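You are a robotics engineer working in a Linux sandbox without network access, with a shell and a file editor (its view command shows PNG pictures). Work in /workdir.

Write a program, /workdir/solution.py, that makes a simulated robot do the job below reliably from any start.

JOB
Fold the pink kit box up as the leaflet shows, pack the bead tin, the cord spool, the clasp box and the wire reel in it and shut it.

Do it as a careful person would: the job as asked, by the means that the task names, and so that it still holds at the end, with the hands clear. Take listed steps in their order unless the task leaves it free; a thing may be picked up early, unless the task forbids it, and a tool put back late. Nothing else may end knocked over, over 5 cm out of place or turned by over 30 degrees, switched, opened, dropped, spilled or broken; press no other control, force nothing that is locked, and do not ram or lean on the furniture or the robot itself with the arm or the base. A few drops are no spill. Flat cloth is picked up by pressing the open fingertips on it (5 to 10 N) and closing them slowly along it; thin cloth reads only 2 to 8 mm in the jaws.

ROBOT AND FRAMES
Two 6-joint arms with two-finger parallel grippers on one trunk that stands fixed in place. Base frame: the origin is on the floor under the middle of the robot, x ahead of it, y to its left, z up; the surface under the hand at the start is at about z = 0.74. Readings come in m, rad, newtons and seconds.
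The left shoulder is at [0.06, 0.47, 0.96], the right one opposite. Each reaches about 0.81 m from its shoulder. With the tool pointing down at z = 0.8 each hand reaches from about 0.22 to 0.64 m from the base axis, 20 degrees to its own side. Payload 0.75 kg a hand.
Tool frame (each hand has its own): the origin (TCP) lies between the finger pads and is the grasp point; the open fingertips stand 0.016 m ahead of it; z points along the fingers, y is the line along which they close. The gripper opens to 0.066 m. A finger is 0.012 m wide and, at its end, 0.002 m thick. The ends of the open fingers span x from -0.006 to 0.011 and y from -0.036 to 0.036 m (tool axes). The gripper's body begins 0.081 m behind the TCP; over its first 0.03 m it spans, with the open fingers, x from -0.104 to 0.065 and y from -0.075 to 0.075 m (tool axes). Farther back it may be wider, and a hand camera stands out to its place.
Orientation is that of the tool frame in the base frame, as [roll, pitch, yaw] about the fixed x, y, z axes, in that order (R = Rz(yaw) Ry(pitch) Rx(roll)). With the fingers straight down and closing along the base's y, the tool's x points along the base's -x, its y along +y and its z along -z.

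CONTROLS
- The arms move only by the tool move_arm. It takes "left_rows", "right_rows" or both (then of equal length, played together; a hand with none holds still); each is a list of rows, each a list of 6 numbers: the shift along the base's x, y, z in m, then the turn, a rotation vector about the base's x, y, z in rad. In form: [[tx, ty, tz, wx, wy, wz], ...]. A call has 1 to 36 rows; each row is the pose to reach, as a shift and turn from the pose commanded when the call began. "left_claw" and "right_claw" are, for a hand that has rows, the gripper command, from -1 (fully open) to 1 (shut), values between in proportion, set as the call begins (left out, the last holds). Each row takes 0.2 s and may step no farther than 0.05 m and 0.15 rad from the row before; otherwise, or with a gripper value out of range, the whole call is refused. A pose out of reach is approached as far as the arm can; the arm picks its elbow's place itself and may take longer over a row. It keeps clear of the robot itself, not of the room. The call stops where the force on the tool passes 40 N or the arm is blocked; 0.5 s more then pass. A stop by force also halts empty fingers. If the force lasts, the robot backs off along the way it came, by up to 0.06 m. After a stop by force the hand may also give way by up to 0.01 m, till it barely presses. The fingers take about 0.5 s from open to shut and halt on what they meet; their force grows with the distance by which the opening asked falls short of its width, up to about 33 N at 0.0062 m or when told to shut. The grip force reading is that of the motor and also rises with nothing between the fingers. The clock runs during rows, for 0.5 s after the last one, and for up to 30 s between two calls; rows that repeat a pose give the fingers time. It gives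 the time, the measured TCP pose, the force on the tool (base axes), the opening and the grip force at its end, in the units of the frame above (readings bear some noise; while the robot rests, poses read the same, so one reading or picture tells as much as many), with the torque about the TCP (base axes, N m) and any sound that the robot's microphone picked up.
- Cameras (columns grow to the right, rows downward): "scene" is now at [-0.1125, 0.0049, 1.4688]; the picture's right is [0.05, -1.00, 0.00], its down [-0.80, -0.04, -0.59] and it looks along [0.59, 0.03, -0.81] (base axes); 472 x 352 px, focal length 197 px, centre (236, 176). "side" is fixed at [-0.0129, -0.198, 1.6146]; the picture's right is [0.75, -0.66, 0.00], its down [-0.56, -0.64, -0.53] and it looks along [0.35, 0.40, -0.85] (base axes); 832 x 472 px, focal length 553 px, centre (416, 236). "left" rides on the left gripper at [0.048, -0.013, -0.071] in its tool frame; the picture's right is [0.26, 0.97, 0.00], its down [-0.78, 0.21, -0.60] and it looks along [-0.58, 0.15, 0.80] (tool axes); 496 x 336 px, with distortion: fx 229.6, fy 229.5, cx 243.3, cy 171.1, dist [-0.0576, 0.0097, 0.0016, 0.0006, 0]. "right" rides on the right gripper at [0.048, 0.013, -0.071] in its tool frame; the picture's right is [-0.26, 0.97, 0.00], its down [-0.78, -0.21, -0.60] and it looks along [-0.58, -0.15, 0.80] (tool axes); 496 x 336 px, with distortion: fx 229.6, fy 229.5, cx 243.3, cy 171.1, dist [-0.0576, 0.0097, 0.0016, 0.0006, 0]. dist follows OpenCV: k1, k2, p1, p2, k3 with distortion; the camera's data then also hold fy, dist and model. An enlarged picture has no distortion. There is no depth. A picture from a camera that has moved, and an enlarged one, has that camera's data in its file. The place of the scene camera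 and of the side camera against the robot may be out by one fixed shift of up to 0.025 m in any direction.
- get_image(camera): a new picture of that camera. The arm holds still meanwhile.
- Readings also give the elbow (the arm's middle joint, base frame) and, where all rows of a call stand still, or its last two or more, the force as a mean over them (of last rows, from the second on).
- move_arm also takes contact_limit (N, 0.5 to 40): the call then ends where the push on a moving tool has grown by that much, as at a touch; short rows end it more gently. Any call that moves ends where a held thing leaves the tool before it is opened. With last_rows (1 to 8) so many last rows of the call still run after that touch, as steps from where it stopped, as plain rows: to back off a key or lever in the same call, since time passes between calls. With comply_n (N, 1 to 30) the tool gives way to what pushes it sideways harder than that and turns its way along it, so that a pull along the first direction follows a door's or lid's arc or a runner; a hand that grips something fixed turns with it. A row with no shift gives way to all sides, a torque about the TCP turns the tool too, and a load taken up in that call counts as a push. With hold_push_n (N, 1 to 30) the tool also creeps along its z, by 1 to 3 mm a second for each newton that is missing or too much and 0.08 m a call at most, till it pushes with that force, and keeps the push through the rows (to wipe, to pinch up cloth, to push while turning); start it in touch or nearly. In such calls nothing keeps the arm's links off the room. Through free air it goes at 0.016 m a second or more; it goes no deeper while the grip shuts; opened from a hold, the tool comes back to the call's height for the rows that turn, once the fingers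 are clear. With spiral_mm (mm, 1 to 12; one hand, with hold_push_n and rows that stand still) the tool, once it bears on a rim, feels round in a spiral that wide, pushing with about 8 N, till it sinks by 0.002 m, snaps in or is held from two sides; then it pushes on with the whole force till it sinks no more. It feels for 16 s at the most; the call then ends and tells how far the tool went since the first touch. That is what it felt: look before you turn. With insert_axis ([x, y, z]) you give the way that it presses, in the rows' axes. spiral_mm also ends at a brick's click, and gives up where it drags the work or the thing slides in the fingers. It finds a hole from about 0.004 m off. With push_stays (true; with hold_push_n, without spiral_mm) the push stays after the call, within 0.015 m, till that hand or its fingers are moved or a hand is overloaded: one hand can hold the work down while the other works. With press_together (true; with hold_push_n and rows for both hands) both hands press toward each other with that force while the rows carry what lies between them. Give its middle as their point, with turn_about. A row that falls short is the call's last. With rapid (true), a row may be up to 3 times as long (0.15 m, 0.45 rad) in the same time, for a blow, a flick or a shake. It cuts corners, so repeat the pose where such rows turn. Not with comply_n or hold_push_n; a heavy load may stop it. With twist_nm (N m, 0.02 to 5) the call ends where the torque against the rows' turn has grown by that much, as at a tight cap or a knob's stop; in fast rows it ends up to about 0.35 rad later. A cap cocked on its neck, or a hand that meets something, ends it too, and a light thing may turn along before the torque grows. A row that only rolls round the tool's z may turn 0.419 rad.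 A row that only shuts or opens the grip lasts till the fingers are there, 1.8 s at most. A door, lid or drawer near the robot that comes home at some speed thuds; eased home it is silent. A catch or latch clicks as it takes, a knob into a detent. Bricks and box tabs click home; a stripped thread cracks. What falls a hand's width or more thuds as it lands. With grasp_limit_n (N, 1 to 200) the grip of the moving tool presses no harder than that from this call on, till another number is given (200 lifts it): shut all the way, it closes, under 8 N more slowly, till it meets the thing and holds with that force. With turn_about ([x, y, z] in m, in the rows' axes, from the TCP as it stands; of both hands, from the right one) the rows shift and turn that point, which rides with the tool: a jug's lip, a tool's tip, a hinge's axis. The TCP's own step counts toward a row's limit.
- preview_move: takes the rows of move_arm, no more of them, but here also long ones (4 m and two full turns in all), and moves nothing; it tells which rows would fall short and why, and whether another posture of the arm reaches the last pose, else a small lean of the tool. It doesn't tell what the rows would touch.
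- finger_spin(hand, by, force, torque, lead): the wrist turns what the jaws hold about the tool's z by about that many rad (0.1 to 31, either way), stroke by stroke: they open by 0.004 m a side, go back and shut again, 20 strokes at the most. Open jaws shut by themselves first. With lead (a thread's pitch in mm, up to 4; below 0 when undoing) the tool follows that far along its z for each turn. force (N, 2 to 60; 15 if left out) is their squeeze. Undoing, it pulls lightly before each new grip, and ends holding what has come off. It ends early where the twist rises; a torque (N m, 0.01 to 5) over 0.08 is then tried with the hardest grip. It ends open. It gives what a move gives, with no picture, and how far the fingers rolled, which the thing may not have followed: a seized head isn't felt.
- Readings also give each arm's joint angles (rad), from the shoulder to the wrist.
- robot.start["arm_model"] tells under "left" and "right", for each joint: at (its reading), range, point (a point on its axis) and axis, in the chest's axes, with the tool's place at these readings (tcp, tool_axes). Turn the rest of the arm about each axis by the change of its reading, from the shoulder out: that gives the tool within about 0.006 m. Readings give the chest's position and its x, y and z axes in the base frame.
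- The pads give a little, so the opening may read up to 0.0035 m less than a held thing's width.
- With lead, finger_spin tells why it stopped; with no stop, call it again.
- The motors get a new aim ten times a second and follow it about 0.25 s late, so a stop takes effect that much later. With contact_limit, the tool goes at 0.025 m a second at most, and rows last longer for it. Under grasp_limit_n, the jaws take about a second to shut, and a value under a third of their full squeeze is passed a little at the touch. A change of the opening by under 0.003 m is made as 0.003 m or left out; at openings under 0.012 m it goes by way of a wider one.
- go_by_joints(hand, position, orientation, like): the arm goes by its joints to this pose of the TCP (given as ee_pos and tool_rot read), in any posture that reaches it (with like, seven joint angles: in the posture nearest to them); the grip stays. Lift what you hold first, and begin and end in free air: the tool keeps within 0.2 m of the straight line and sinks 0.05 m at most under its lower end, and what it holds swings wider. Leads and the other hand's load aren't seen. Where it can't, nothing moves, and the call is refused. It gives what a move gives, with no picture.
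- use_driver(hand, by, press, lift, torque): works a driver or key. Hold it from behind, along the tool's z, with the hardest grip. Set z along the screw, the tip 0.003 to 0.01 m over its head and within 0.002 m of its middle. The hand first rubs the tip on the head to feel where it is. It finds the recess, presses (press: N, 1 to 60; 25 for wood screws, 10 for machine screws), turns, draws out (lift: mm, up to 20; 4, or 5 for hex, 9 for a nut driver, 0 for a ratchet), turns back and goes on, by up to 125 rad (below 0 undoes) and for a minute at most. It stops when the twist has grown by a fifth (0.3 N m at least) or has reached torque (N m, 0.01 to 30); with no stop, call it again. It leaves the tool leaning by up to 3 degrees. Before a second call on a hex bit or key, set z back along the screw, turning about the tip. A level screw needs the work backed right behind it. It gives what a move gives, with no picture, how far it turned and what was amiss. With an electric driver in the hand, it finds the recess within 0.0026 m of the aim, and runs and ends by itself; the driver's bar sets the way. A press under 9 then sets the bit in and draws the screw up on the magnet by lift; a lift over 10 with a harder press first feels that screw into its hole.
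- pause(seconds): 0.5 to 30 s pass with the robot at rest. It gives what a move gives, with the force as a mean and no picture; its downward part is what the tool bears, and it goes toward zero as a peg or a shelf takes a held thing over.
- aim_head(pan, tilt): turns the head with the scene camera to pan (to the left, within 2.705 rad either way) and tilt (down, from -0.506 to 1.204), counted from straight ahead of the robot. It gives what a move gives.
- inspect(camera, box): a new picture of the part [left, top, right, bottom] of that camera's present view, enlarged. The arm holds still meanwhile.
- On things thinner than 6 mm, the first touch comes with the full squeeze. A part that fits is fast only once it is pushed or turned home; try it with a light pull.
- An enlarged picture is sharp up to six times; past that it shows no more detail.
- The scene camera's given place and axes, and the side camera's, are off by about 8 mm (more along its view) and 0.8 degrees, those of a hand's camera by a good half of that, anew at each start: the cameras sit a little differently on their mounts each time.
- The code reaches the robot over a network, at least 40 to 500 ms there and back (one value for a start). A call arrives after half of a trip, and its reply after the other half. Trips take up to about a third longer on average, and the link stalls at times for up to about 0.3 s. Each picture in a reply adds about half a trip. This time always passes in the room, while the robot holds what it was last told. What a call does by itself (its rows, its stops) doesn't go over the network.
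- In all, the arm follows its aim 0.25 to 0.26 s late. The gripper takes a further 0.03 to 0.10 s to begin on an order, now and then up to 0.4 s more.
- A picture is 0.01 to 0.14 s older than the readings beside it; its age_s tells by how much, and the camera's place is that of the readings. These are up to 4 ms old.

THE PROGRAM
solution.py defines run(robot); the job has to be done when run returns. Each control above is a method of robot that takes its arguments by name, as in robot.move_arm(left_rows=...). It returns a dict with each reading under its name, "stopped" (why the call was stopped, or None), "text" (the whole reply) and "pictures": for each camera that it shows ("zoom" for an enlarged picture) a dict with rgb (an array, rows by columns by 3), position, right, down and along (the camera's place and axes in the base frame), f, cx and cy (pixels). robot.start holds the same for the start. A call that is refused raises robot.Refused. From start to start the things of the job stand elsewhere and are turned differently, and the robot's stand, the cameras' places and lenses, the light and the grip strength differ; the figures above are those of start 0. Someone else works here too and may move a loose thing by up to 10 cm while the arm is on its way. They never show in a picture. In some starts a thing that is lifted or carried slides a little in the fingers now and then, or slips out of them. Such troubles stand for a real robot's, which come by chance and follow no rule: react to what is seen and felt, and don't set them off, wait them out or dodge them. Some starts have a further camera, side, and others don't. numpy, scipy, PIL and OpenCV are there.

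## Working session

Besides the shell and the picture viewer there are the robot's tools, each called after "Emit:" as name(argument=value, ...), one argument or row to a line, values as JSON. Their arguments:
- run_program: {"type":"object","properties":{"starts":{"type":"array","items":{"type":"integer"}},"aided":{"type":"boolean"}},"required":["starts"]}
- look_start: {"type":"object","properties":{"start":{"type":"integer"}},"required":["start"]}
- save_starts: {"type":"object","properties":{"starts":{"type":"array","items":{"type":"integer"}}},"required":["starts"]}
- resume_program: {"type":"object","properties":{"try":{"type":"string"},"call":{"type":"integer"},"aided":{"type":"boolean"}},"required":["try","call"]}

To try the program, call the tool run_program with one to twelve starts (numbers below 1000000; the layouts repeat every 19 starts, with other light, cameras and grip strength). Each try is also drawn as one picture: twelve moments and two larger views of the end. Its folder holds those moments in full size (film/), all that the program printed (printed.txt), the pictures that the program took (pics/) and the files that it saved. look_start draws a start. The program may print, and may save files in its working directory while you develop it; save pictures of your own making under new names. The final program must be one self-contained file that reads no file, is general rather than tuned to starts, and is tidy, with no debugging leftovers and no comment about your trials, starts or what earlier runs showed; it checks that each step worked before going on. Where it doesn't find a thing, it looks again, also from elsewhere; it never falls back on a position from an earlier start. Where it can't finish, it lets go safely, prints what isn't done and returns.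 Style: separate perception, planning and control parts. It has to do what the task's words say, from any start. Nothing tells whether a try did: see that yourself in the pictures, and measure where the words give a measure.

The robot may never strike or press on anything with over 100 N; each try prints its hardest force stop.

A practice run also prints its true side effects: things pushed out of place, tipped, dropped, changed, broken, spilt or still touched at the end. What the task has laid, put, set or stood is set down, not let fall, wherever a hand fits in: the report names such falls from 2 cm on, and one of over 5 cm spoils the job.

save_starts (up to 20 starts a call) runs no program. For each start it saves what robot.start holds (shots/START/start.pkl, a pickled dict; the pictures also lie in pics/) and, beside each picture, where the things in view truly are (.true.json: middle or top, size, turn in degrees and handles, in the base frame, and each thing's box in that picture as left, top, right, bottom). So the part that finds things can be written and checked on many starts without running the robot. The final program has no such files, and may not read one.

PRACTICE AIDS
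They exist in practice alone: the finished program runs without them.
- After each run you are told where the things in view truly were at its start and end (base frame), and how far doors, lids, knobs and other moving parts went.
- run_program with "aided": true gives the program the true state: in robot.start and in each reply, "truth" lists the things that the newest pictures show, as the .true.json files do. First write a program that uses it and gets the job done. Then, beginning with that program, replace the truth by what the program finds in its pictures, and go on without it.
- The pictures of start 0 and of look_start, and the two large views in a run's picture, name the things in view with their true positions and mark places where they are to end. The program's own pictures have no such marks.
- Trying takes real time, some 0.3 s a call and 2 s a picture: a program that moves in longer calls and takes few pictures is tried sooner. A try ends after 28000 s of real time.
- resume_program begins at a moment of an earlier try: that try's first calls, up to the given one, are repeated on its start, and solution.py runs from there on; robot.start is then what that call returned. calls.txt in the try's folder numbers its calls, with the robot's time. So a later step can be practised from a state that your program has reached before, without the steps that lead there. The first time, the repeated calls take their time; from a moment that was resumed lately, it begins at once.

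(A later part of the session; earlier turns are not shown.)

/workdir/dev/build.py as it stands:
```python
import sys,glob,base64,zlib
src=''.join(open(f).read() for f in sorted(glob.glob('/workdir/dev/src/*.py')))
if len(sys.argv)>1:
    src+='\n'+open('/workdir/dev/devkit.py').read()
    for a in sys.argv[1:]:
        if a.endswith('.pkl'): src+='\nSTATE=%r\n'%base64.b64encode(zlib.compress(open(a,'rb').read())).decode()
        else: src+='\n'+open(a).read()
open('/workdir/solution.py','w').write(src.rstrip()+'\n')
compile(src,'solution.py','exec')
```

Emit:
run_program(
  starts=[18,15,11,0,4,14],
  aided=true,
)

```text
start 18: the program ran to its end; ended at 1022 s after 551 calls; force stops 0; side effects: none; picture: runs/075_start18/film.png
truly, at the start (base frame, m): pink kit box middle [0.343, -0.031, 0.741], turned -59.0 degrees; bead tin middle [0.384, -0.364, 0.759], turned -99.0 degrees; pink kit box inside top [0.345, -0.031, 0.743], turned -59.0 degrees; cord spool middle [0.396, -0.285, 0.759], turned -99.0 degrees; clasp box middle [0.317, -0.273, 0.759], turned -99.0 degrees; wire reel middle [0.305, -0.352, 0.758], turned -99.0 degrees; pink kit box front wall middle [0.261, -0.08, 0.741], turned to -0.0 degrees (shut 90.0, open 0.0); pink kit box left side middle [0.287, 0.063, 0.741], turned to 0.0 degrees (shut 90.0, open 0.0); pink kit box left front ear middle [0.203, 0.013, 0.741], turned to -0.0 degrees (shut 90.0, open 0.0); pink kit box wall top middle [0.238, -0.094, 0.741], turned to -0.0 degrees (shut 90.0, open 0.0); pink kit box inner wall middle [0.216, -0.107, 0.741], turned to -0.0 degrees (shut 90.0, open 0.0); pink kit box back wall middle [0.425, 0.017, 0.741], turned to -0.0 degrees (shut 90.0, open 0.0);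 pink kit box left back ear middle [0.369, 0.111, 0.741], turned to 0.0 degrees (shut 90.0, open 0.0); pink kit box right side middle [0.4, -0.126, 0.741], turned to 0.0 degrees (shut 90.0, open 0.0); pink kit box right front ear middle [0.316, -0.176, 0.741], turned to -0.0 degrees (shut 90.0, open 0.0); pink kit box right back ear middle [0.481, -0.078, 0.741], turned to 0.0 degrees (shut 90.0, open 0.0)
truly, at the end (base frame, m): pink kit box middle [0.343, 0.031, 0.741], turned 1.0 degrees; bead tin middle [0.378, 0.009, 0.752], turned -9.0 degrees; pink kit box inside top [0.342, 0.033, 0.743], turned 1.0 degrees; cord spool middle [0.377, 0.064, 0.752], turned -8.0 degrees; clasp box middle [0.309, 0.063, 0.752], turned -88.0 degrees; wire reel middle [0.309, 0.008, 0.751], turned -10.0 degrees; pink kit box left back ear middle [0.282, 0.099, 0.765], turned to 89.5 degrees (shut 90.0, open 0.0); pink kit box back wall middle [0.342, 0.104, 0.765], turned to 87.3 degrees (shut 90.0, open 0.0); goods board middle [0.354, -0.322, 0.745], turned -101.0 degrees; pink kit box right back ear middle [0.402, 0.1, 0.765], turned to 89.5 degrees (shut 90.0, open 0.0); pink kit box lid middle [0.342, 0.038, 0.788], turned to 92.8 degrees (shut 90.0, open 0.0); pink kit box left lid wing middle [0.26, 0.034, 0.771], turned to 89.7 degrees (shut 90.0, open 0.0); pink kit box left side middle [0.256, 0.03, 0.765], turned to 89.2 degrees (shut 90.0, open 0.0); pink kit box right lid wing middle [0.425, 0.036, 0.771], turned to 88.8 degrees (shut 90.0, open 0.0); pink kit box right side middle [0.429, 0.032, 0.765], turned to 89.2 degrees (shut 90.0, open 0.0); pink kit box wall top middle [0.343, -0.038, 0.789], turned to 80.4 degrees (shut 90.0, open 0.0)
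truly, parts that move: pink kit box front wall turns from 90 (shut) to 0 (open) degrees: -0 at the start, -0 to 91.1 on the way, 89.5 at the end; pink kit box left side turns from 90 (shut) to 0 (open) degrees: 0 at the start, -0.1 to 147.3 on the way, 89.2 at the end; pink kit box left front ear turns from 90 (shut) to 0 (open) degrees: -0 at the start, -30.2 to 157.2 on the way, 89.6 at the end; pink kit box wall top turns from 90 (shut) to 0 (open) degrees: -0 at the start, -0.1 to 97.5 on the way, 80.4 at the end; pink kit box inner wall turns from 90 (shut) to 0 (open) degrees: -0 at the start, -0 to 104.9 on the way, 98.6 at the end; pink kit box back wall turns from 90 (shut) to 0 (open) degrees: -0 at the start, -1.1 to 90.6 on the way, 87.3 at the end; pink kit box left back ear turns from 90 (shut) to 0 (open) degrees: 0 at the start, -30.2 to 142.4 on the way, 89.5 at the end; pink kit box right side turns from 90 (shut) to 0 (open) degrees: 0 at the start, 0 to 149.2 on the way, 89.2 at the end
DONE

start 15: the program ran to its end; ended at 1380 s after 599 calls; force stops 0; side effects: none; picture: runs/075_start15/film.png
truly, at the start (base frame, m): pink kit box middle [0.296, 0.262, 0.741], turned -96.0 degrees; bead tin middle [0.443, -0.105, 0.759], turned -71.0 degrees; pink kit box inside top [0.298, 0.261, 0.743], turned -96.0 degrees; cord spool middle [0.417, -0.029, 0.759], turned -71.0 degrees; clasp box middle [0.341, -0.056, 0.759], turned -71.0 degrees; wire reel middle [0.368, -0.131, 0.758], turned -71.0 degrees; pink kit box back wall middle [0.391, 0.251, 0.741], turned to -0.0 degrees (shut 90.0, open 0.0); goods board middle [0.392, -0.08, 0.745], turned -71.0 degrees; pink kit box right back ear middle [0.379, 0.142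, 0.741], turned to 0.0 degrees (shut 90.0, open 0.0); pink kit box right side middle [0.285, 0.152, 0.741], turned to 0.0 degrees (shut 90.0, open 0.0); pink kit box lid middle [0.481, 0.242, 0.741], turned to -0.0 degrees (shut 90.0, open 0.0); pink kit box right lid wing middle [0.473, 0.142, 0.741], turned to 0.0 degrees (shut 90.0, open 0.0); pink kit box left back ear middle [0.402, 0.361, 0.741], turned to 0.0 degrees (shut 90.0, open 0.0); pink kit box left side middle [0.308, 0.371, 0.741], turned to 0.0 degrees (shut 90.0, open 0.0); pink kit box front wall middle [0.202, 0.272, 0.741], turned to -0.0 degrees (shut 90.0, open 0.0); pink kit box right front ear middle [0.188, 0.163, 0.741], turned to -0.0 degrees (shut 90.0, open 0.0)
truly, at the end (base frame, m): pink kit box middle [0.343, 0.117, 0.741], turned 0.0 degrees; bead tin middle [0.311, 0.096, 0.752], turned 20.0 degrees; pink kit box inside top [0.343, 0.118, 0.743], turned 0.0 degrees; cord spool middle [0.31, 0.149, 0.752], turned 20.0 degrees; clasp box middle [0.378, 0.147, 0.752], turned 89.0 degrees; wire reel middle [0.378, 0.095, 0.751], turned 20.0 degrees; pink kit box left back ear middle [0.283, 0.185, 0.765], turned to 89.6 degrees (shut 90.0, open 0.0); pink kit box back wall middle [0.343, 0.189, 0.765], turned to 87.3 degrees (shut 90.0, open 0.0); pink kit box lid middle [0.343, 0.124, 0.788], turned to 92.8 degrees (shut 90.0, open 0.0); pink kit box right back ear middle [0.404, 0.185, 0.765], turned to 89.6 degrees (shut 90.0, open 0.0); pink kit box left lid wing middle [0.261, 0.121, 0.771], turned to 88.5 degrees (shut 90.0, open 0.0); pink kit box left side middle [0.256, 0.117, 0.765], turned to 89.2 degrees (shut 90.0, open 0.0); pink kit box right lid wing middle [0.426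, 0.12, 0.771], turned to 87.6 degrees (shut 90.0, open 0.0); pink kit box right side middle [0.43, 0.116, 0.765], turned to 89.2 degrees (shut 90.0, open 0.0); pink kit box wall top middle [0.343, 0.048, 0.789], turned to 81.5 degrees (shut 90.0, open 0.0); pink kit box lid flap middle [0.343, 0.056, 0.769], turned to 86.8 degrees (shut 90.0, open 0.0)
truly, parts that move: pink kit box back wall turns from 90 (shut) to 0 (open) degrees: -0 at the start, -1.6 to 90.6 on the way, 87.3 at the end; pink kit box right back ear turns from 90 (shut) to 0 (open) degrees: 0 at the start, -26.8 to 154.3 on the way, 89.6 at the end; pink kit box right side turns from 90 (shut) to 0 (open) degrees: 0 at the start, 0 to 145.7 on the way, 89.2 at the end; pink kit box lid turns from 90 (shut) to 0 (open) degrees: -0 at the start, -0.4 to 92.8 on the way, 92.8 at the end; pink kit box right lid wing turns from 90 (shut) to 0 (open) degrees: 0 at the start, 0 to 148.8 on the way, 87.6 at the end; pink kit box left back ear turns from 90 (shut) to 0 (open) degrees: 0 at the start, -25.3 to 149 on the way, 89.6 at the end; pink kit box left side turns from 90 (shut) to 0 (open) degrees: 0 at the start, -0.1 to 145.3 on the way, 89.2 at the end; pink kit box front wall turns from 90 (shut) to 0 (open) degrees: -0 at the start, -0 to 91.4 on the way, 89.4 at the end
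Trouble trying to measure the right arm: too few pictures agree
DONE

start 11: the program ran to its end; ended at 785 s after 372 calls; force stops 1, the hardest at 45 N; side effects: kit board was pushed out of place; picture: runs/075_start11/film.png
truly, at the start (base frame, m): pink kit box middle [0.321, 0.228, 0.741], turned -68.0 degrees; bead tin middle [0.398, -0.135, 0.759], turned -67.0 degrees; pink kit box inside top [0.323, 0.228, 0.743], turned -68.0 degrees; cord spool middle [0.367, -0.061, 0.759], turned -67.0 degrees; clasp box middle [0.293, -0.092, 0.759], turned -67.0 degrees; wire reel middle [0.324, -0.166, 0.758], turned -67.0 degrees; goods board middle [0.345, -0.113, 0.745], turned -67.0 degrees; pink kit box right side middle [0.362, 0.125, 0.741], turned to 0.0 degrees (shut 90.0, open 0.0); pink kit box right front ear middle [0.271, 0.089, 0.741], turned to -0.0 degrees (shut 90.0, open 0.0); pink kit box front wall middle [0.233, 0.193, 0.741], turned to -0.0 degrees (shut 90.0, open 0.0); pink kit box wall top middle [0.208, 0.183, 0.741], turned to -0.0 degrees (shut 90.0, open 0.0); pink kit box right back ear middle [0.45, 0.16, 0.741], turned to 0.0 degrees (shut 90.0, open 0.0); pink kit box back wall middle [0.41, 0.263, 0.741], turned to -0.0 degrees (shut 90.0, open 0.0); pink kit box inner wall middle [0.183, 0.173, 0.741], turned to 0.0 degrees (shut 90.0, open 0.0); pink kit box left side middle [0.281, 0.33, 0.741], turned to 0.0 degrees (shut 90.0, open 0.0); pink kit box left front ear middle [0.19, 0.294, 0.741], turned to -0.0 degrees (shut 90.0, open 0.0)
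truly, at the end (base frame, m): pink kit box middle [0.39, 0.009, 0.742], turned -90.0 degrees; bead tin middle [0.457, -0.401, 0.759], turned -68.0 degrees; pink kit box inside top [0.392, 0.009, 0.743], turned -90.0 degrees; cord spool middle [0.427, -0.327, 0.759], turned -68.0 degrees; clasp box middle [0.353, -0.358, 0.759], turned -68.0 degrees; wire reel middle [0.383, -0.431, 0.758], turned -68.0 degrees; goods board middle [0.405, -0.379, 0.745], turned -68.0 degrees; kit box leaflet middle [0.58, 0.65, 0.873], turned -84.0 degrees; pink kit box left side middle [0.39, 0.097, 0.765], turned to 86.3 degrees (shut 90.0, open 0.0); pink kit box left front ear middle [0.322, 0.068, 0.767], turned to 90.2 degrees (shut 90.0, open 0.0); pink kit box right side middle [0.39, -0.078, 0.765], turned to 88.1 degrees (shut 90.0, open 0.0); pink kit box right front ear middle [0.324, -0.049, 0.766], turned to 94.3 degrees (shut 90.0, open 0.0)
truly, parts that move: pink kit box right side turns from 90 (shut) to 0 (open) degrees: 0 at the start, 0 to 148.6 on the way, 88.1 at the end; pink kit box right front ear turns from 90 (shut) to 0 (open) degrees: -0 at the start, -36.4 to 160.3 on the way, 94.3 at the end; pink kit box front wall turns from 90 (shut) to 0 (open) degrees: -0 at the start, -0 to 93.1 on the way, 53.3 at the end; pink kit box wall top turns from 90 (shut) to 0 (open) degrees: -0 at the start, -0.1 to 65 on the way, 34.1 at the end; pink kit box right back ear turns from 90 (shut) to 0 (open) degrees: 0 at the start, -36.4 to 154.5 on the way, 89 at the end; pink kit box back wall turns from 90 (shut) to 0 (open) degrees: -0 at the start, -0.4 to 1.8 on the way, -0 at the end; pink kit box inner wall turns from 90 (shut) to 0 (open) degrees: 0 at the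 start, 0 to 37.7 on the way, 16.8 at the end; pink kit box left side turns from 90 (shut) to 0 (open) degrees: 0 at the start, -0.2 to 145.9 on the way, 86.3 at the end
Trouble trying to measure the right arm: too few pictures agree
Trouble trying to roll the inner wall over and lock it: a move was cut short: stopped in row 3 (right hand): the force on the tool passed its limit at 45 N (the readings are from after the stop); the commanded pose is now the measured one
Trouble trying to roll the inner wall over and lock it: the rolled front wall has sprung back
Trouble trying to roll the inner wall over and lock it: the rolled front wall has sprung back
Trouble trying to roll the inner wall over and lock it: the rolled front wall has sprung back
NOT DONE roll the inner wall over and lock it

start 0: the program ran to its end; ended at 675 s after 330 calls; force stops 1, the hardest at 44 N; side effects: kit board was pushed out of place; picture: runs/075_start0/film.png
truly, at the start (base frame, m): pink kit box middle [0.274, 0.224, 0.741], turned -113.0 degrees; bead tin middle [0.432, -0.054, 0.759], turned -35.0 degrees; pink kit box inside top [0.275, 0.223, 0.743], turned -113.0 degrees; cord spool middle [0.366, -0.008, 0.759], turned -35.0 degrees; clasp box middle [0.32, -0.073, 0.759], turned -35.0 degrees; wire reel middle [0.386, -0.119, 0.758], turned -35.0 degrees; pink kit box left back ear middle [0.403, 0.289, 0.741], turned to 0.0 degrees (shut 90.0, open 0.0); pink kit box left lid wing middle [0.486, 0.244, 0.741], turned to 0.0 degrees (shut 90.0, open 0.0); pink kit box left side middle [0.316, 0.326, 0.741], turned to 0.0 degrees (shut 90.0, open 0.0); pink kit box back wall middle [0.362, 0.187, 0.741], turned to -0.0 degrees (shut 90.0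, open 0.0); pink kit box lid middle [0.445, 0.153, 0.741], turned to -0.0 degrees (shut 90.0, open 0.0); goods board middle [0.376, -0.063, 0.745], turned -35.0 degrees; pink kit box lid flap middle [0.524, 0.12, 0.741], turned to 0.0 degrees (shut 90.0, open 0.0); pink kit box left front ear middle [0.226, 0.363, 0.741], turned to -0.0 degrees (shut 90.0, open 0.0); pink kit box right back ear middle [0.319, 0.086, 0.741], turned to 0.0 degrees (shut 90.0, open 0.0); pink kit box right lid wing middle [0.409, 0.06, 0.741], turned to 0.0 degrees (shut 90.0, open 0.0)
truly, at the end (base frame, m): pink kit box middle [0.383, -0.002, 0.742], turned -95.0 degrees; bead tin middle [0.449, -0.381, 0.759], turned -34.0 degrees; pink kit box inside top [0.385, -0.003, 0.743], turned -95.0 degrees; cord spool middle [0.383, -0.336, 0.759], turned -35.0 degrees; clasp box middle [0.338, -0.401, 0.759], turned -35.0 degrees; wire reel middle [0.404, -0.446, 0.758], turned -34.0 degrees; goods board middle [0.394, -0.391, 0.745], turned -34.0 degrees; kit box leaflet middle [0.533, 0.625, 0.873], turned -80.0 degrees; pink kit box right side middle [0.376, -0.09, 0.765], turned to 86.6 degrees (shut 90.0, open 0.0); pink kit box left side middle [0.39, 0.085, 0.765], turned to 86.8 degrees (shut 90.0, open 0.0); pink kit box left front ear middle [0.32, 0.061, 0.767], turned to 91.3 degrees (shut 90.0, open 0.0); pink kit box right front ear middle [0.312, -0.056, 0.767], turned to 92.3 degrees (shut 90.0, open 0.0)
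truly, parts that move: pink kit box left back ear turns from 90 (shut) to 0 (open) degrees: 0 at the start, -27.8 to 147.1 on the way, 86 at the end; pink kit box left lid wing turns from 90 (shut) to 0 (open) degrees: 0 at the start, 0 to 0.2 on the way, 0.2 at the end; pink kit box left side turns from 90 (shut) to 0 (open) degrees: 0 at the start, -0.1 to 146.1 on the way, 86.8 at the end; pink kit box back wall turns from 90 (shut) to 0 (open) degrees: -0 at the start, -0.3 to 1.8 on the way, -0 at the end; pink kit box lid turns from 90 (shut) to 0 (open) degrees: -0 at the start, -0 to -0 on the way, -0 at the end; pink kit box lid flap turns from 90 (shut) to 0 (open) degrees: 0 at the start, 0 to 0 on the way, 0 at the end; pink kit box left front ear turns from 90 (shut) to 0 (open) degrees: -0 at the start, -27.9 to 155.7 on the way, 91.3 at the end; pink kit box right back ear turns from 90 (shut) to 0 (open) degrees: 0 at the start, -28 to 156.8 on the way, 91.9 at the end
Trouble trying to roll the inner wall over and lock it: a move was cut short: stopped in row 2 (right hand): the force on the tool passed its limit at 44 N (the readings are from after the stop); the commanded pose is now the measured one
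Trouble trying to roll the inner wall over and lock it: the rolled front wall has sprung back
Trouble trying to roll the inner wall over and lock it: the rolled front wall has sprung back
Trouble trying to roll the inner wall over and lock it: the rolled front wall has sprung back
NOT DONE roll the inner wall over and lock it

start 4: the program ran to its end; ended at 1248 s after 557 calls; force stops 0; side effects: none; picture: runs/075_start4/film.png
truly, at the start (base frame, m): pink kit box middle [0.353, -0.049, 0.741], turned -80.0 degrees; bead tin middle [0.499, -0.306, 0.759], turned -88.0 degrees; pink kit box inside top [0.354, -0.048, 0.743], turned -80.0 degrees; cord spool middle [0.495, -0.226, 0.759], turned -88.0 degrees; clasp box middle [0.415, -0.229, 0.759], turned -88.0 degrees; wire reel middle [0.419, -0.309, 0.758], turned -88.0 degrees; goods board middle [0.457, -0.268, 0.745], turned -88.0 degrees; pink kit box left front ear middle [0.237, 0.043, 0.741], turned to -0.0 degrees (shut 90.0, open 0.0); pink kit box left side middle [0.333, 0.06, 0.741], turned to 0.0 degrees (shut 90.0, open 0.0); pink kit box front wall middle [0.259, -0.065, 0.741], turned to -0.0 degrees (shut 90.0, open 0.0); pink kit box wall top middle [0.232, -0.07, 0.741], turned to -0.0 degrees (shut 90.0, open 0.0); pink kit box inner wall middle [0.206, -0.075, 0.741], turned to -0.0 degrees (shut 90.0, open 0.0); pink kit box left back ear middle [0.426, 0.076, 0.741], turned to 0.0 degrees (shut 90.0, open 0.0); pink kit box back wall middle [0.446, -0.032, 0.741], turned to -0.0 degrees (shut 90.0, open 0.0); pink kit box right front ear middle [0.276, -0.174, 0.741], turned to -0.0 degrees (shut 90.0, open 0.0); pink kit box right side middle [0.372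, -0.157, 0.741], turned to 0.0 degrees (shut 90.0, open 0.0)
truly, at the end (base frame, m): pink kit box middle [0.345, 0.029, 0.741], turned 1.0 degrees; bead tin middle [0.38, 0.009, 0.752], turned 1.0 degrees; pink kit box inside top [0.345, 0.03, 0.743], turned 1.0 degrees; cord spool middle [0.378, 0.058, 0.752], turned 1.0 degrees; clasp box middle [0.307, 0.06, 0.752], turned 91.0 degrees; wire reel middle [0.31, 0.006, 0.751], turned 1.0 degrees; pink kit box left back ear middle [0.283, 0.096, 0.765], turned to 89.5 degrees (shut 90.0, open 0.0); pink kit box back wall middle [0.344, 0.101, 0.765], turned to 87.3 degrees (shut 90.0, open 0.0); pink kit box right back ear middle [0.404, 0.098, 0.765], turned to 89.5 degrees (shut 90.0, open 0.0); pink kit box lid middle [0.345, 0.036, 0.788], turned to 92.7 degrees (shut 90.0, open 0.0); pink kit box left lid wing middle [0.262, 0.032, 0.771], turned to 87.9 degrees (shut 90.0, open 0.0); pink kit box left side middle [0.258, 0.028, 0.765], turned to 89.2 degrees (shut 90.0, open 0.0); pink kit box right lid wing middle [0.427, 0.034, 0.771], turned to 89.2 degrees (shut 90.0, open 0.0); goods board middle [0.458, -0.277, 0.745], turned -91.0 degrees; pink kit box right side middle [0.432, 0.03, 0.765], turned to 89.2 degrees (shut 90.0, open 0.0); pink kit box wall top middle [0.346, -0.04, 0.789], turned to 80.6 degrees (shut 90.0, open 0.0)
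truly, parts that move: pink kit box left front ear turns from 90 (shut) to 0 (open) degrees: -0 at the start, -27.9 to 152.2 on the way, 89.6 at the end; pink kit box left side turns from 90 (shut) to 0 (open) degrees: 0 at the start, 0 to 146.7 on the way, 89.2 at the end; pink kit box front wall turns from 90 (shut) to 0 (open) degrees: -0 at the start, -0 to 91.5 on the way, 89.5 at the end; pink kit box wall top turns from 90 (shut) to 0 (open) degrees: -0 at the start, -0.1 to 95.7 on the way, 80.6 at the end; pink kit box inner wall turns from 90 (shut) to 0 (open) degrees: -0 at the start, -0 to 100.3 on the way, 98.4 at the end; pink kit box left back ear turns from 90 (shut) to 0 (open) degrees: 0 at the start, -27.9 to 147.1 on the way, 89.5 at the end; pink kit box back wall turns from 90 (shut) to 0 (open) degrees: -0 at the start, -0.9 to 90.6 on the way, 87.3 at the end; pink kit box right front ear turns from 90 (shut) to 0 (open) degrees: -0 at the start, -35.7 to 152 on the way, 89.6 at the end
DONE

start 14: the program ran to its end; ended at 621 s after 326 calls; force stops 0; side effects: kit board was pushed out of place; picture: runs/075_start14/film.png
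truly, at the start (base frame, m): pink kit box middle [0.297, 0.018, 0.741], turned -119.0 degrees; bead tin middle [0.348, -0.287, 0.759], turned 155.0 degrees; pink kit box inside top [0.298, 0.017, 0.743], turned -119.0 degrees; cord spool middle [0.42, -0.321, 0.759], turned 155.0 degrees; clasp box middle [0.454, -0.249, 0.759], turned 155.0 degrees; wire reel middle [0.382, -0.215, 0.758], turned 155.0 degrees; pink kit box right side middle [0.244, -0.079, 0.741], turned to 0.0 degrees (shut 90.0, open 0.0); pink kit box back wall middle [0.38, -0.027, 0.741], turned to -0.0 degrees (shut 90.0, open 0.0); goods board middle [0.401, -0.268, 0.745], turned 155.0 degrees; pink kit box front wall middle [0.213, 0.064, 0.741], turned to -0.0 degrees (shut 90.0, open 0.0); pink kit box right back ear middle [0.327, -0.124, 0.741], turned to 0.0 degrees (shut 90.0, open 0.0); pink kit box right front ear middle [0.158, -0.032, 0.741], turned to -0.0 degrees (shut 90.0, open 0.0); pink kit box wall top middle [0.189, 0.077, 0.741], turned to -0.0 degrees (shut 90.0, open 0.0); pink kit box left side middle [0.349, 0.115, 0.741], turned to 0.0 degrees (shut 90.0, open 0.0); pink kit box inner wall middle [0.166, 0.089, 0.741], turned to -0.0 degrees (shut 90.0, open 0.0); pink kit box left back ear middle [0.432, 0.069, 0.741], turned to 0.0 degrees (shut 90.0, open 0.0)
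truly, at the end (base frame, m): pink kit box middle [0.384, -0.025, 0.742], turned -93.0 degrees; bead tin middle [0.345, -0.411, 0.759], turned 156.0 degrees; pink kit box inside top [0.386, -0.025, 0.743], turned -93.0 degrees; cord spool middle [0.418, -0.444, 0.759], turned 156.0 degrees; clasp box middle [0.45, -0.371, 0.759], turned 156.0 degrees; wire reel middle [0.377, -0.338, 0.758], turned 156.0 degrees; goods board middle [0.398, -0.391, 0.745], turned 156.0 degrees; kit box leaflet middle [0.537, 0.508, 0.873], turned -87.0 degrees; pink kit box right front ear middle [0.283, -0.117, 0.764], turned to -16.0 degrees (shut 90.0, open 0.0); pink kit box right side middle [0.38, -0.113, 0.765], turned to 85.4 degrees (shut 90.0, open 0.0); pink kit box left front ear middle [0.292, 0.089, 0.742], turned to -0.0 degrees (shut 90.0, open 0.0); pink kit box right back ear middle [0.473, -0.125, 0.764], turned to -17.5 degrees (shut 90.0, open 0.0); pink kit box left side middle [0.389, 0.085, 0.742], turned to 0.1 degrees (shut 90.0, open 0.0)
truly, parts that move: pink kit box right side turns from 90 (shut) to 0 (open) degrees: 0 at the start, 0 to 148.7 on the way, 85.4 at the end; pink kit box back wall turns from 90 (shut) to 0 (open) degrees: -0 at the start, -0.7 to 1.4 on the way, 0 at the end; pink kit box front wall turns from 90 (shut) to 0 (open) degrees: -0 at the start, -0 to 0.4 on the way, 0.1 at the end; pink kit box right back ear turns from 90 (shut) to 0 (open) degrees: 0 at the start, -36.7 to 0.1 on the way, -17.5 at the end; pink kit box right front ear turns from 90 (shut) to 0 (open) degrees: -0 at the start, -36.7 to 0.1 on the way, -16 at the end; pink kit box wall top turns from 90 (shut) to 0 (open) degrees: -0 at the start, -0.1 to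 -0 on the way, 0 at the end; pink kit box left side turns from 90 (shut) to 0 (open) degrees: 0 at the start, 0 to 3.6 on the way, 0.1 at the end; pink kit box inner wall turns from 90 (shut) to 0 (open) degrees: -0 at the start, -0 to 0.1 on the way, 0.1 at the end
Trouble trying to fold the right side up: the ear was missed
Trouble trying to fold the left side up: the box was not found as it should be
Trouble trying to fold the left side up: the box was not found as it should be
Trouble trying to fold the left side up: the box was not found as it should be
Trouble trying to fold the left side up: the box was not found as it should be
NOT DONE fold the left side up
```

```bash
cd /workdir; wc -l dev/src/*; cat dev/lg.sh dev/b.sh dev/x.py
```

```text
   73 dev/src/10_geometry.py
  101 dev/src/20_arm.py
   93 dev/src/30_box.py
  201 dev/src/40_see.py
  181 dev/src/45_see_box.py
  243 dev/src/50_plan.py
  259 dev/src/60_control.py
  102 dev/src/65_look.py
  110 dev/src/70_job.py
  264 dev/src/75_fold.py
   59 dev/src/80_pack.py
  121 dev/src/85_shut.py
   56 dev/src/90_run.py
 1863 total
#!/bin/bash
# lg.sh RUN FIRST LAST : compact log of steps
awk -v a=$2 -v b=$3 '/^=====/{k=$2} k>=a && k<=b' /workdir/runs/$1/out.txt | grep -v "cube deck\|CHECKPOINT" | sed -E 's/ (fw=(89|90)|iw=99|wt=80|[lr]s=89|[lr]fe=(89|90)|[lr]be=8.|tilt 0)//g; s/ t[0-9]+\]/]/; s/agree //; s/ +/ /g' | cut -c1-${4:-130}
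#!/bin/bash
cd /workdir; python3 dev/build.py dev/clear.py dev/x0.py dev/x.py "$@"
def main(robot): work(robot)
```

```bash
cd /workdir; dev/lg.sh 075_start11 9 12 220; echo; dev/lg.sh 075_start0 9 12 220; echo;  dev/lg.sh 075_start18 9 12 220
```

```text
===== 9 fold the left ears in [239]
box 401 -40 -0.6 0.81 ls:83 err [ 2.1 -2.1] 0.3 [240] lbe=-12 lfe=-12 ls=86 rbe=-17 rfe=-17 rs=83
ear lfe -12
ear lbe -12
box 401 -39 -0.4 0.82 err [ 2.2 -1. ] 0.6 [243] lbe=-12 lfe=-12 ls=86 rbe=-17 rfe=-17 rs=83
press right z5.8
box 401 -38 -0.4 0.82 ls:84 err [ 2.2 -0.6] 0.8 [248] lbe=-12 lfe=-12 ls=86 rbe=-17 rfe=-17 rs=83
box 401 -38 -0.4 0.81 ls:80 err [ 2.1 -0.6] 0.6 [255] ls=82 rbe=-17 rfe=-17 rs=83
box 404 -41 -0.8 0.81 ls:79 err [ 2.1 -1.6] 0.2 [264] ls=82 rbe=-17 rfe=-17 rs=83
ear lfe 84
ear lbe 90
===== 10 fold the right ears in [265]
box 404 -40 -0.6 0.81 err [ 2.2 -1.2] 0.4 [267] ls=82 rbe=-17 rfe=-17 rs=83
grip right 2.0 [269]
box 399 9 -0.6 0.78 err [ 2.2 -1.3] 0.3 [275] ls=82 rfe=-17 rs=81
box 399 10 -0.6 0.83 rs:81 err [ 2.2 -0.5] 0.3 [276] ls=82 rfe=-17 rs=81
ear rfe -14
ear rbe -18
box 399 10 -0.8 0.83 err [ 2.2 -0.7] 0.0 [279] ls=82 rbe=-17 rfe=-17 rs=81
press left z3.6
box 399 9 -0.8 0.83 rs:82 err [ 2.2 -0.9] 0.0 [284] ls=82 rbe=-17 rfe=-17 rs=81
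box 399 10 -0.8 0.82 rs:82 err [ 2.2 -1. ] 0.0 [292] ls=82 rs=82
box 403 13 -0.6 0.85 rs:83 err [ 1.8 -0.9] -0.1 [302] ls=82 rfe=94 rs=82
ear rfe 90
ear rbe 92
===== 11 fold the front wall up [303]
box 403 13 -0.6 0.84 err [ 1.9 -0.8] 0.0 [305] ls=82 rfe=94 rs=82
grip left 2.0 [307]
box 399 21 -1.0 0.82 err [ 2.3 -0. ] -0.4 [317] bw=2 ls=80 rfe=94 rs=82 tilt 3
press left z5.3
box 400 20 -1.8 0.84 fw:7 err [2. 0.1] -0.5 [322] fw=7 ls=80 rfe=94 rs=82 wt=2
box 400 21 -1.4 0.88 fw:51 err [ 1.5 -0.3] 0.2 [329] fw=51 iw=1 ls=80 rfe=94 rs=82 wt=1
===== 12 roll the inner wall over and lock it [329]
box 399 21 -1.7 0.89 err [ 1.1 -0.3] 0.0 [331] fw=51 iw=1 ls=80 rfe=94 rs=82 wt=1
press left z5.0
box 400 20 -1.7 0.89 fw:51 err [ 1.5 -0.7] 0.0 [336] fw=50 iw=1 ls=80 rfe=94 rs=82 wt=1
 >> 344 stopped in row 3 (right hand): the force on the tool passed its limit at 45 N (the readings are from after the stop); the commanded pose is now the measured one
PRINT Trouble trying to roll the inner wall over and lock it: a move was cut short: stopped in row 3 (right hand): the force on the tool passed its limit at 45 N (the readings are from after the stop); the commanded pose
box 408 21 -0.6 0.85 fw:50 err [ 1.6 -0.2] 0.0 [351] ls=86 rfe=94 rs=88
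PRINT Trouble trying to roll the inner wall over and lock it: the rolled front wall has sprung back [351]
box 408 21 -0.6 0.85 fw:50 err [ 1.6 -0.2] 0.0 [358] ls=86 rfe=94 rs=88
PRINT Trouble trying to roll the inner wall over and lock it: the rolled front wall has sprung back [358]
box 408 21 -0.6 0.85 fw:50 err [ 1.6 -0.2] 0.0 [365] ls=86 rfe=94 rs=88
PRINT Trouble trying to roll the inner wall over and lock it: the rolled front wall has sprung back [365]
box 408 21 -0.6 0.85 fw:50 err [ 1.6 -0.2] 0.0 [372] ls=86 rfe=94 rs=88
PRINT NOT DONE roll the inner wall over and lock it [372]

===== 9 fold the left ears in [197]
box 395 -45 -0.2 0.81 ls:85 err [ 1.9 -1.3] -0.1 [198] lbe=-12 lfe=-12 ls=86 rbe=-12 rfe=-12 rs=82
ear lfe -12
ear lbe -14
box 395 -44 0.2 0.83 err [ 1.9 -0.2] 0.4 [201] lbe=-12 lfe=-12 ls=86 rbe=-12 rfe=-12 rs=82
press right z3.4
box 395 -43 0.1 0.83 ls:86 err [ 1.8 -0.1] 0.6 [206] lbe=-12 lfe=-12 ls=86 rbe=-12 rfe=-12 rs=82
box 395 -43 0.1 0.82 ls:80 err [ 1.6 -0.1] 0.6 [213] ls=81 rbe=-12 rfe=-12 rs=82
box 397 -45 -0.3 0.81 ls:80 err [ 1.4 -0.3] -0.1 [222] lfe=91 ls=81 rbe=-12 rfe=-12 rs=82
ear lfe 88
ear lbe 90
===== 10 fold the right ears in [223]
box 397 -45 -0.3 0.83 err [1.4 0.3] 0.0 [225] lfe=91 ls=81 rbe=-12 rfe=-12 rs=82
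grip right 2.1 [227]
box 396 3 -0.4 0.77 err [ 1.2 -1.1] 0.1 [233] lfe=91 ls=81 rfe=-12 rs=80
box 396 4 -0.6 0.84 rs:79 err [ 1.2 -0.1] -0.0 [234] lfe=91 ls=81 rfe=-12 rs=80
ear rfe -12
ear rbe -12
box 396 3 -0.7 0.86 err [ 1.5 -0.5] -0.2 [237] lfe=91 ls=81 rbe=-12 rfe=-12 rs=80
press left z4.7
box 397 3 -0.7 0.85 rs:79 err [ 1.6 -0.1] -0.2 [242] lfe=91 ls=81 rbe=-12 rfe=-12 rs=80
box 396 3 -0.7 0.85 rs:78 err [ 1.4 -0.1] -0.2 [250] lfe=91 ls=81 rbe=92 rs=78
box 396 3 -0.3 0.86 rs:80 err [ 1.3 -0.1] 0.2 [260] lfe=91 ls=81 rbe=92 rfe=92 rs=81
ear rfe 88
ear rbe 96
===== 11 fold the front wall up [261]
box 396 3 -0.5 0.85 err [ 1.4 -0.1] 0.0 [263] lfe=91 ls=81 rbe=92 rfe=92 rs=81
grip left 2.1 [265]
box 393 11 -1.8 0.83 err [1.5 0.6] -0.4 [275] bw=2 lfe=91 ls=81 rbe=92 rfe=92 rs=81 tilt 3
press left z6.2
box 394 10 -2.9 0.86 fw:9 err [ 1.3 -0.4] -0.2 [280] fw=10 iw=1 lfe=91 ls=81 rbe=92 rfe=92 rs=81 wt=2
box 394 11 -2.9 0.89 fw:51 err [ 1.3 -0.5] 0.1 [287] fw=50 iw=1 lfe=91 ls=81 rbe=92 rfe=92 rs=81 wt=1
===== 12 roll the inner wall over and lock it [287]
box 393 11 -3.1 0.89 err [ 0.9 -0.4] -0.1 [289] fw=50 iw=1 lfe=91 ls=81 rbe=92 rfe=92 rs=81 wt=1
press left z6.4
box 394 10 -3.1 0.89 fw:51 err [0.8 0.1] -0.0 [294] fw=50 iw=1 lfe=91 ls=81 rbe=92 rfe=92 rs=81 wt=1
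 >> 302 stopped in row 2 (right hand): the force on the tool passed its limit at 44 N (the readings are from after the stop); the commanded pose is now the measured one
PRINT Trouble trying to roll the inner wall over and lock it: a move was cut short: stopped in row 2 (right hand): the force on the tool passed its limit at 44 N (the readings are from after the stop); the commanded pose
box 397 11 -3.0 0.84 fw:51 err [1.4 0. ] 0.2 [309] lfe=91 ls=87 rfe=92 rs=87
PRINT Trouble trying to roll the inner wall over and lock it: the rolled front wall has sprung back [309]
box 397 11 -3.0 0.84 fw:51 err [1.4 0. ] 0.2 [316] lfe=91 ls=87 rfe=92 rs=87
PRINT Trouble trying to roll the inner wall over and lock it: the rolled front wall has sprung back [316]
box 397 11 -3.0 0.84 fw:51 err [1.4 0. ] 0.2 [323] lfe=91 ls=87 rfe=92 rs=87
PRINT Trouble trying to roll the inner wall over and lock it: the rolled front wall has sprung back [323]
box 397 11 -3.0 0.84 fw:51 err [1.4 0. ] 0.2 [330] lfe=91 ls=87 rfe=92 rs=87
PRINT NOT DONE roll the inner wall over and lock it [330]

===== 9 fold the left ears in [195]
box 396 -67 0.2 0.85 ls:85 err [ 1. -1.6] 0.0 [196] lfe=-14 ls=87 rbe=-18 rfe=-18 rs=84
ear lfe -14
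ear lbe -14
box 396 -67 0.4 0.86 err [ 1.4 -1.2] 0.2 [199] lbe=-14 lfe=-14 ls=87 rbe=-18 rfe=-18 rs=84
press right z4.4
box 396 -66 0.4 0.86 ls:85 err [ 1.2 -0.7] -0.0 [204] lbe=-14 lfe=-14 ls=87 rbe=-18 rfe=-18 rs=84
box 396 -66 0.4 0.84 ls:81 err [ 0.8 -0.5] 0.1 [211] ls=82 rbe=-18 rfe=-18 rs=84
box 399 -70 0.2 0.85 ls:79 err [ 0.9 -1.6] -0.2 [221] lfe=92 ls=81 rbe=-18 rfe=-18 rs=84
ear lfe 88
ear lbe 86
===== 10 fold the right ears in [222]
box 399 -70 0.2 0.85 err [ 0.9 -1.2] -0.2 [224] lfe=92 ls=81 rbe=-18 rfe=-18 rs=84
grip right 2.0 [226]
box 394 -18 0.0 0.81 err [ 1. -1.5] 0.2 [232] lfe=92 ls=81 rfe=-18 rs=82
box 394 -17 -0.2 0.86 rs:82 err [ 1. -0.9] 0.0 [233] lfe=92 ls=81 rfe=-18 rs=82
ear rfe -18
ear rbe -18
box 394 -16 -0.4 0.88 err [ 1.4 -0.3] -0.3 [236] lfe=92 ls=81 rbe=-18 rfe=-18 rs=82
press left z4.8
box 395 -17 -0.2 0.87 rs:82 err [ 1.3 -0.2] -0.5 [241] lfe=92 ls=81 rbe=-18 rfe=-18 rs=82
box 394 -17 -0.2 0.87 rs:82 err [ 0.9 -0.2] -0.5 [249] lfe=92 ls=81 rs=81
box 395 -17 -0.1 0.88 rs:85 err [ 0.9 -0.6] -0.2 [259] lfe=92 ls=81 rs=84
ear rfe 88
ear rbe 90
===== 11 fold the front wall up [260]
box 395 -17 -0.2 0.88 err [ 1.4 -0.7] -0.5 [262] lfe=92 ls=81 rs=84
grip left 2.0 [264]
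box 388 -8 -1.4 0.84 err [ 0.8 -0.7] -0.2 [274] bw=2 lfe=92 ls=82 rs=84 tilt 3
press left z6.0
box 390 -9 -2.6 0.88 fw:14 err [ 0.9 -0.9] -0.3 [279] fw=9 lfe=92 ls=82 rs=84 wt=2
box 390 -9 -2.6 0.90 fw:51 err [ 1. -0.9] -0.2 [286] fw=50 iw=1 lfe=92 ls=82 rs=84 wt=1
===== 12 roll the inner wall over and lock it [286]
box 390 -9 -2.6 0.90 err [ 0.7 -0.9] -0.1 [288] fw=50 iw=1 lfe=92 ls=82 rs=84 wt=1
press left z5.7
box 390 -10 -2.6 0.90 fw:51 err [ 0.9 -0.5] -0.2 [293] fw=50 iw=1 lfe=92 ls=82 rs=84 wt=1
grip right 18.8 [302]
 >> 304 heard: click, click
box 390 -9 -2.6 0.91 fw:89 err [0.7 0.5] -0.1 [309]
```

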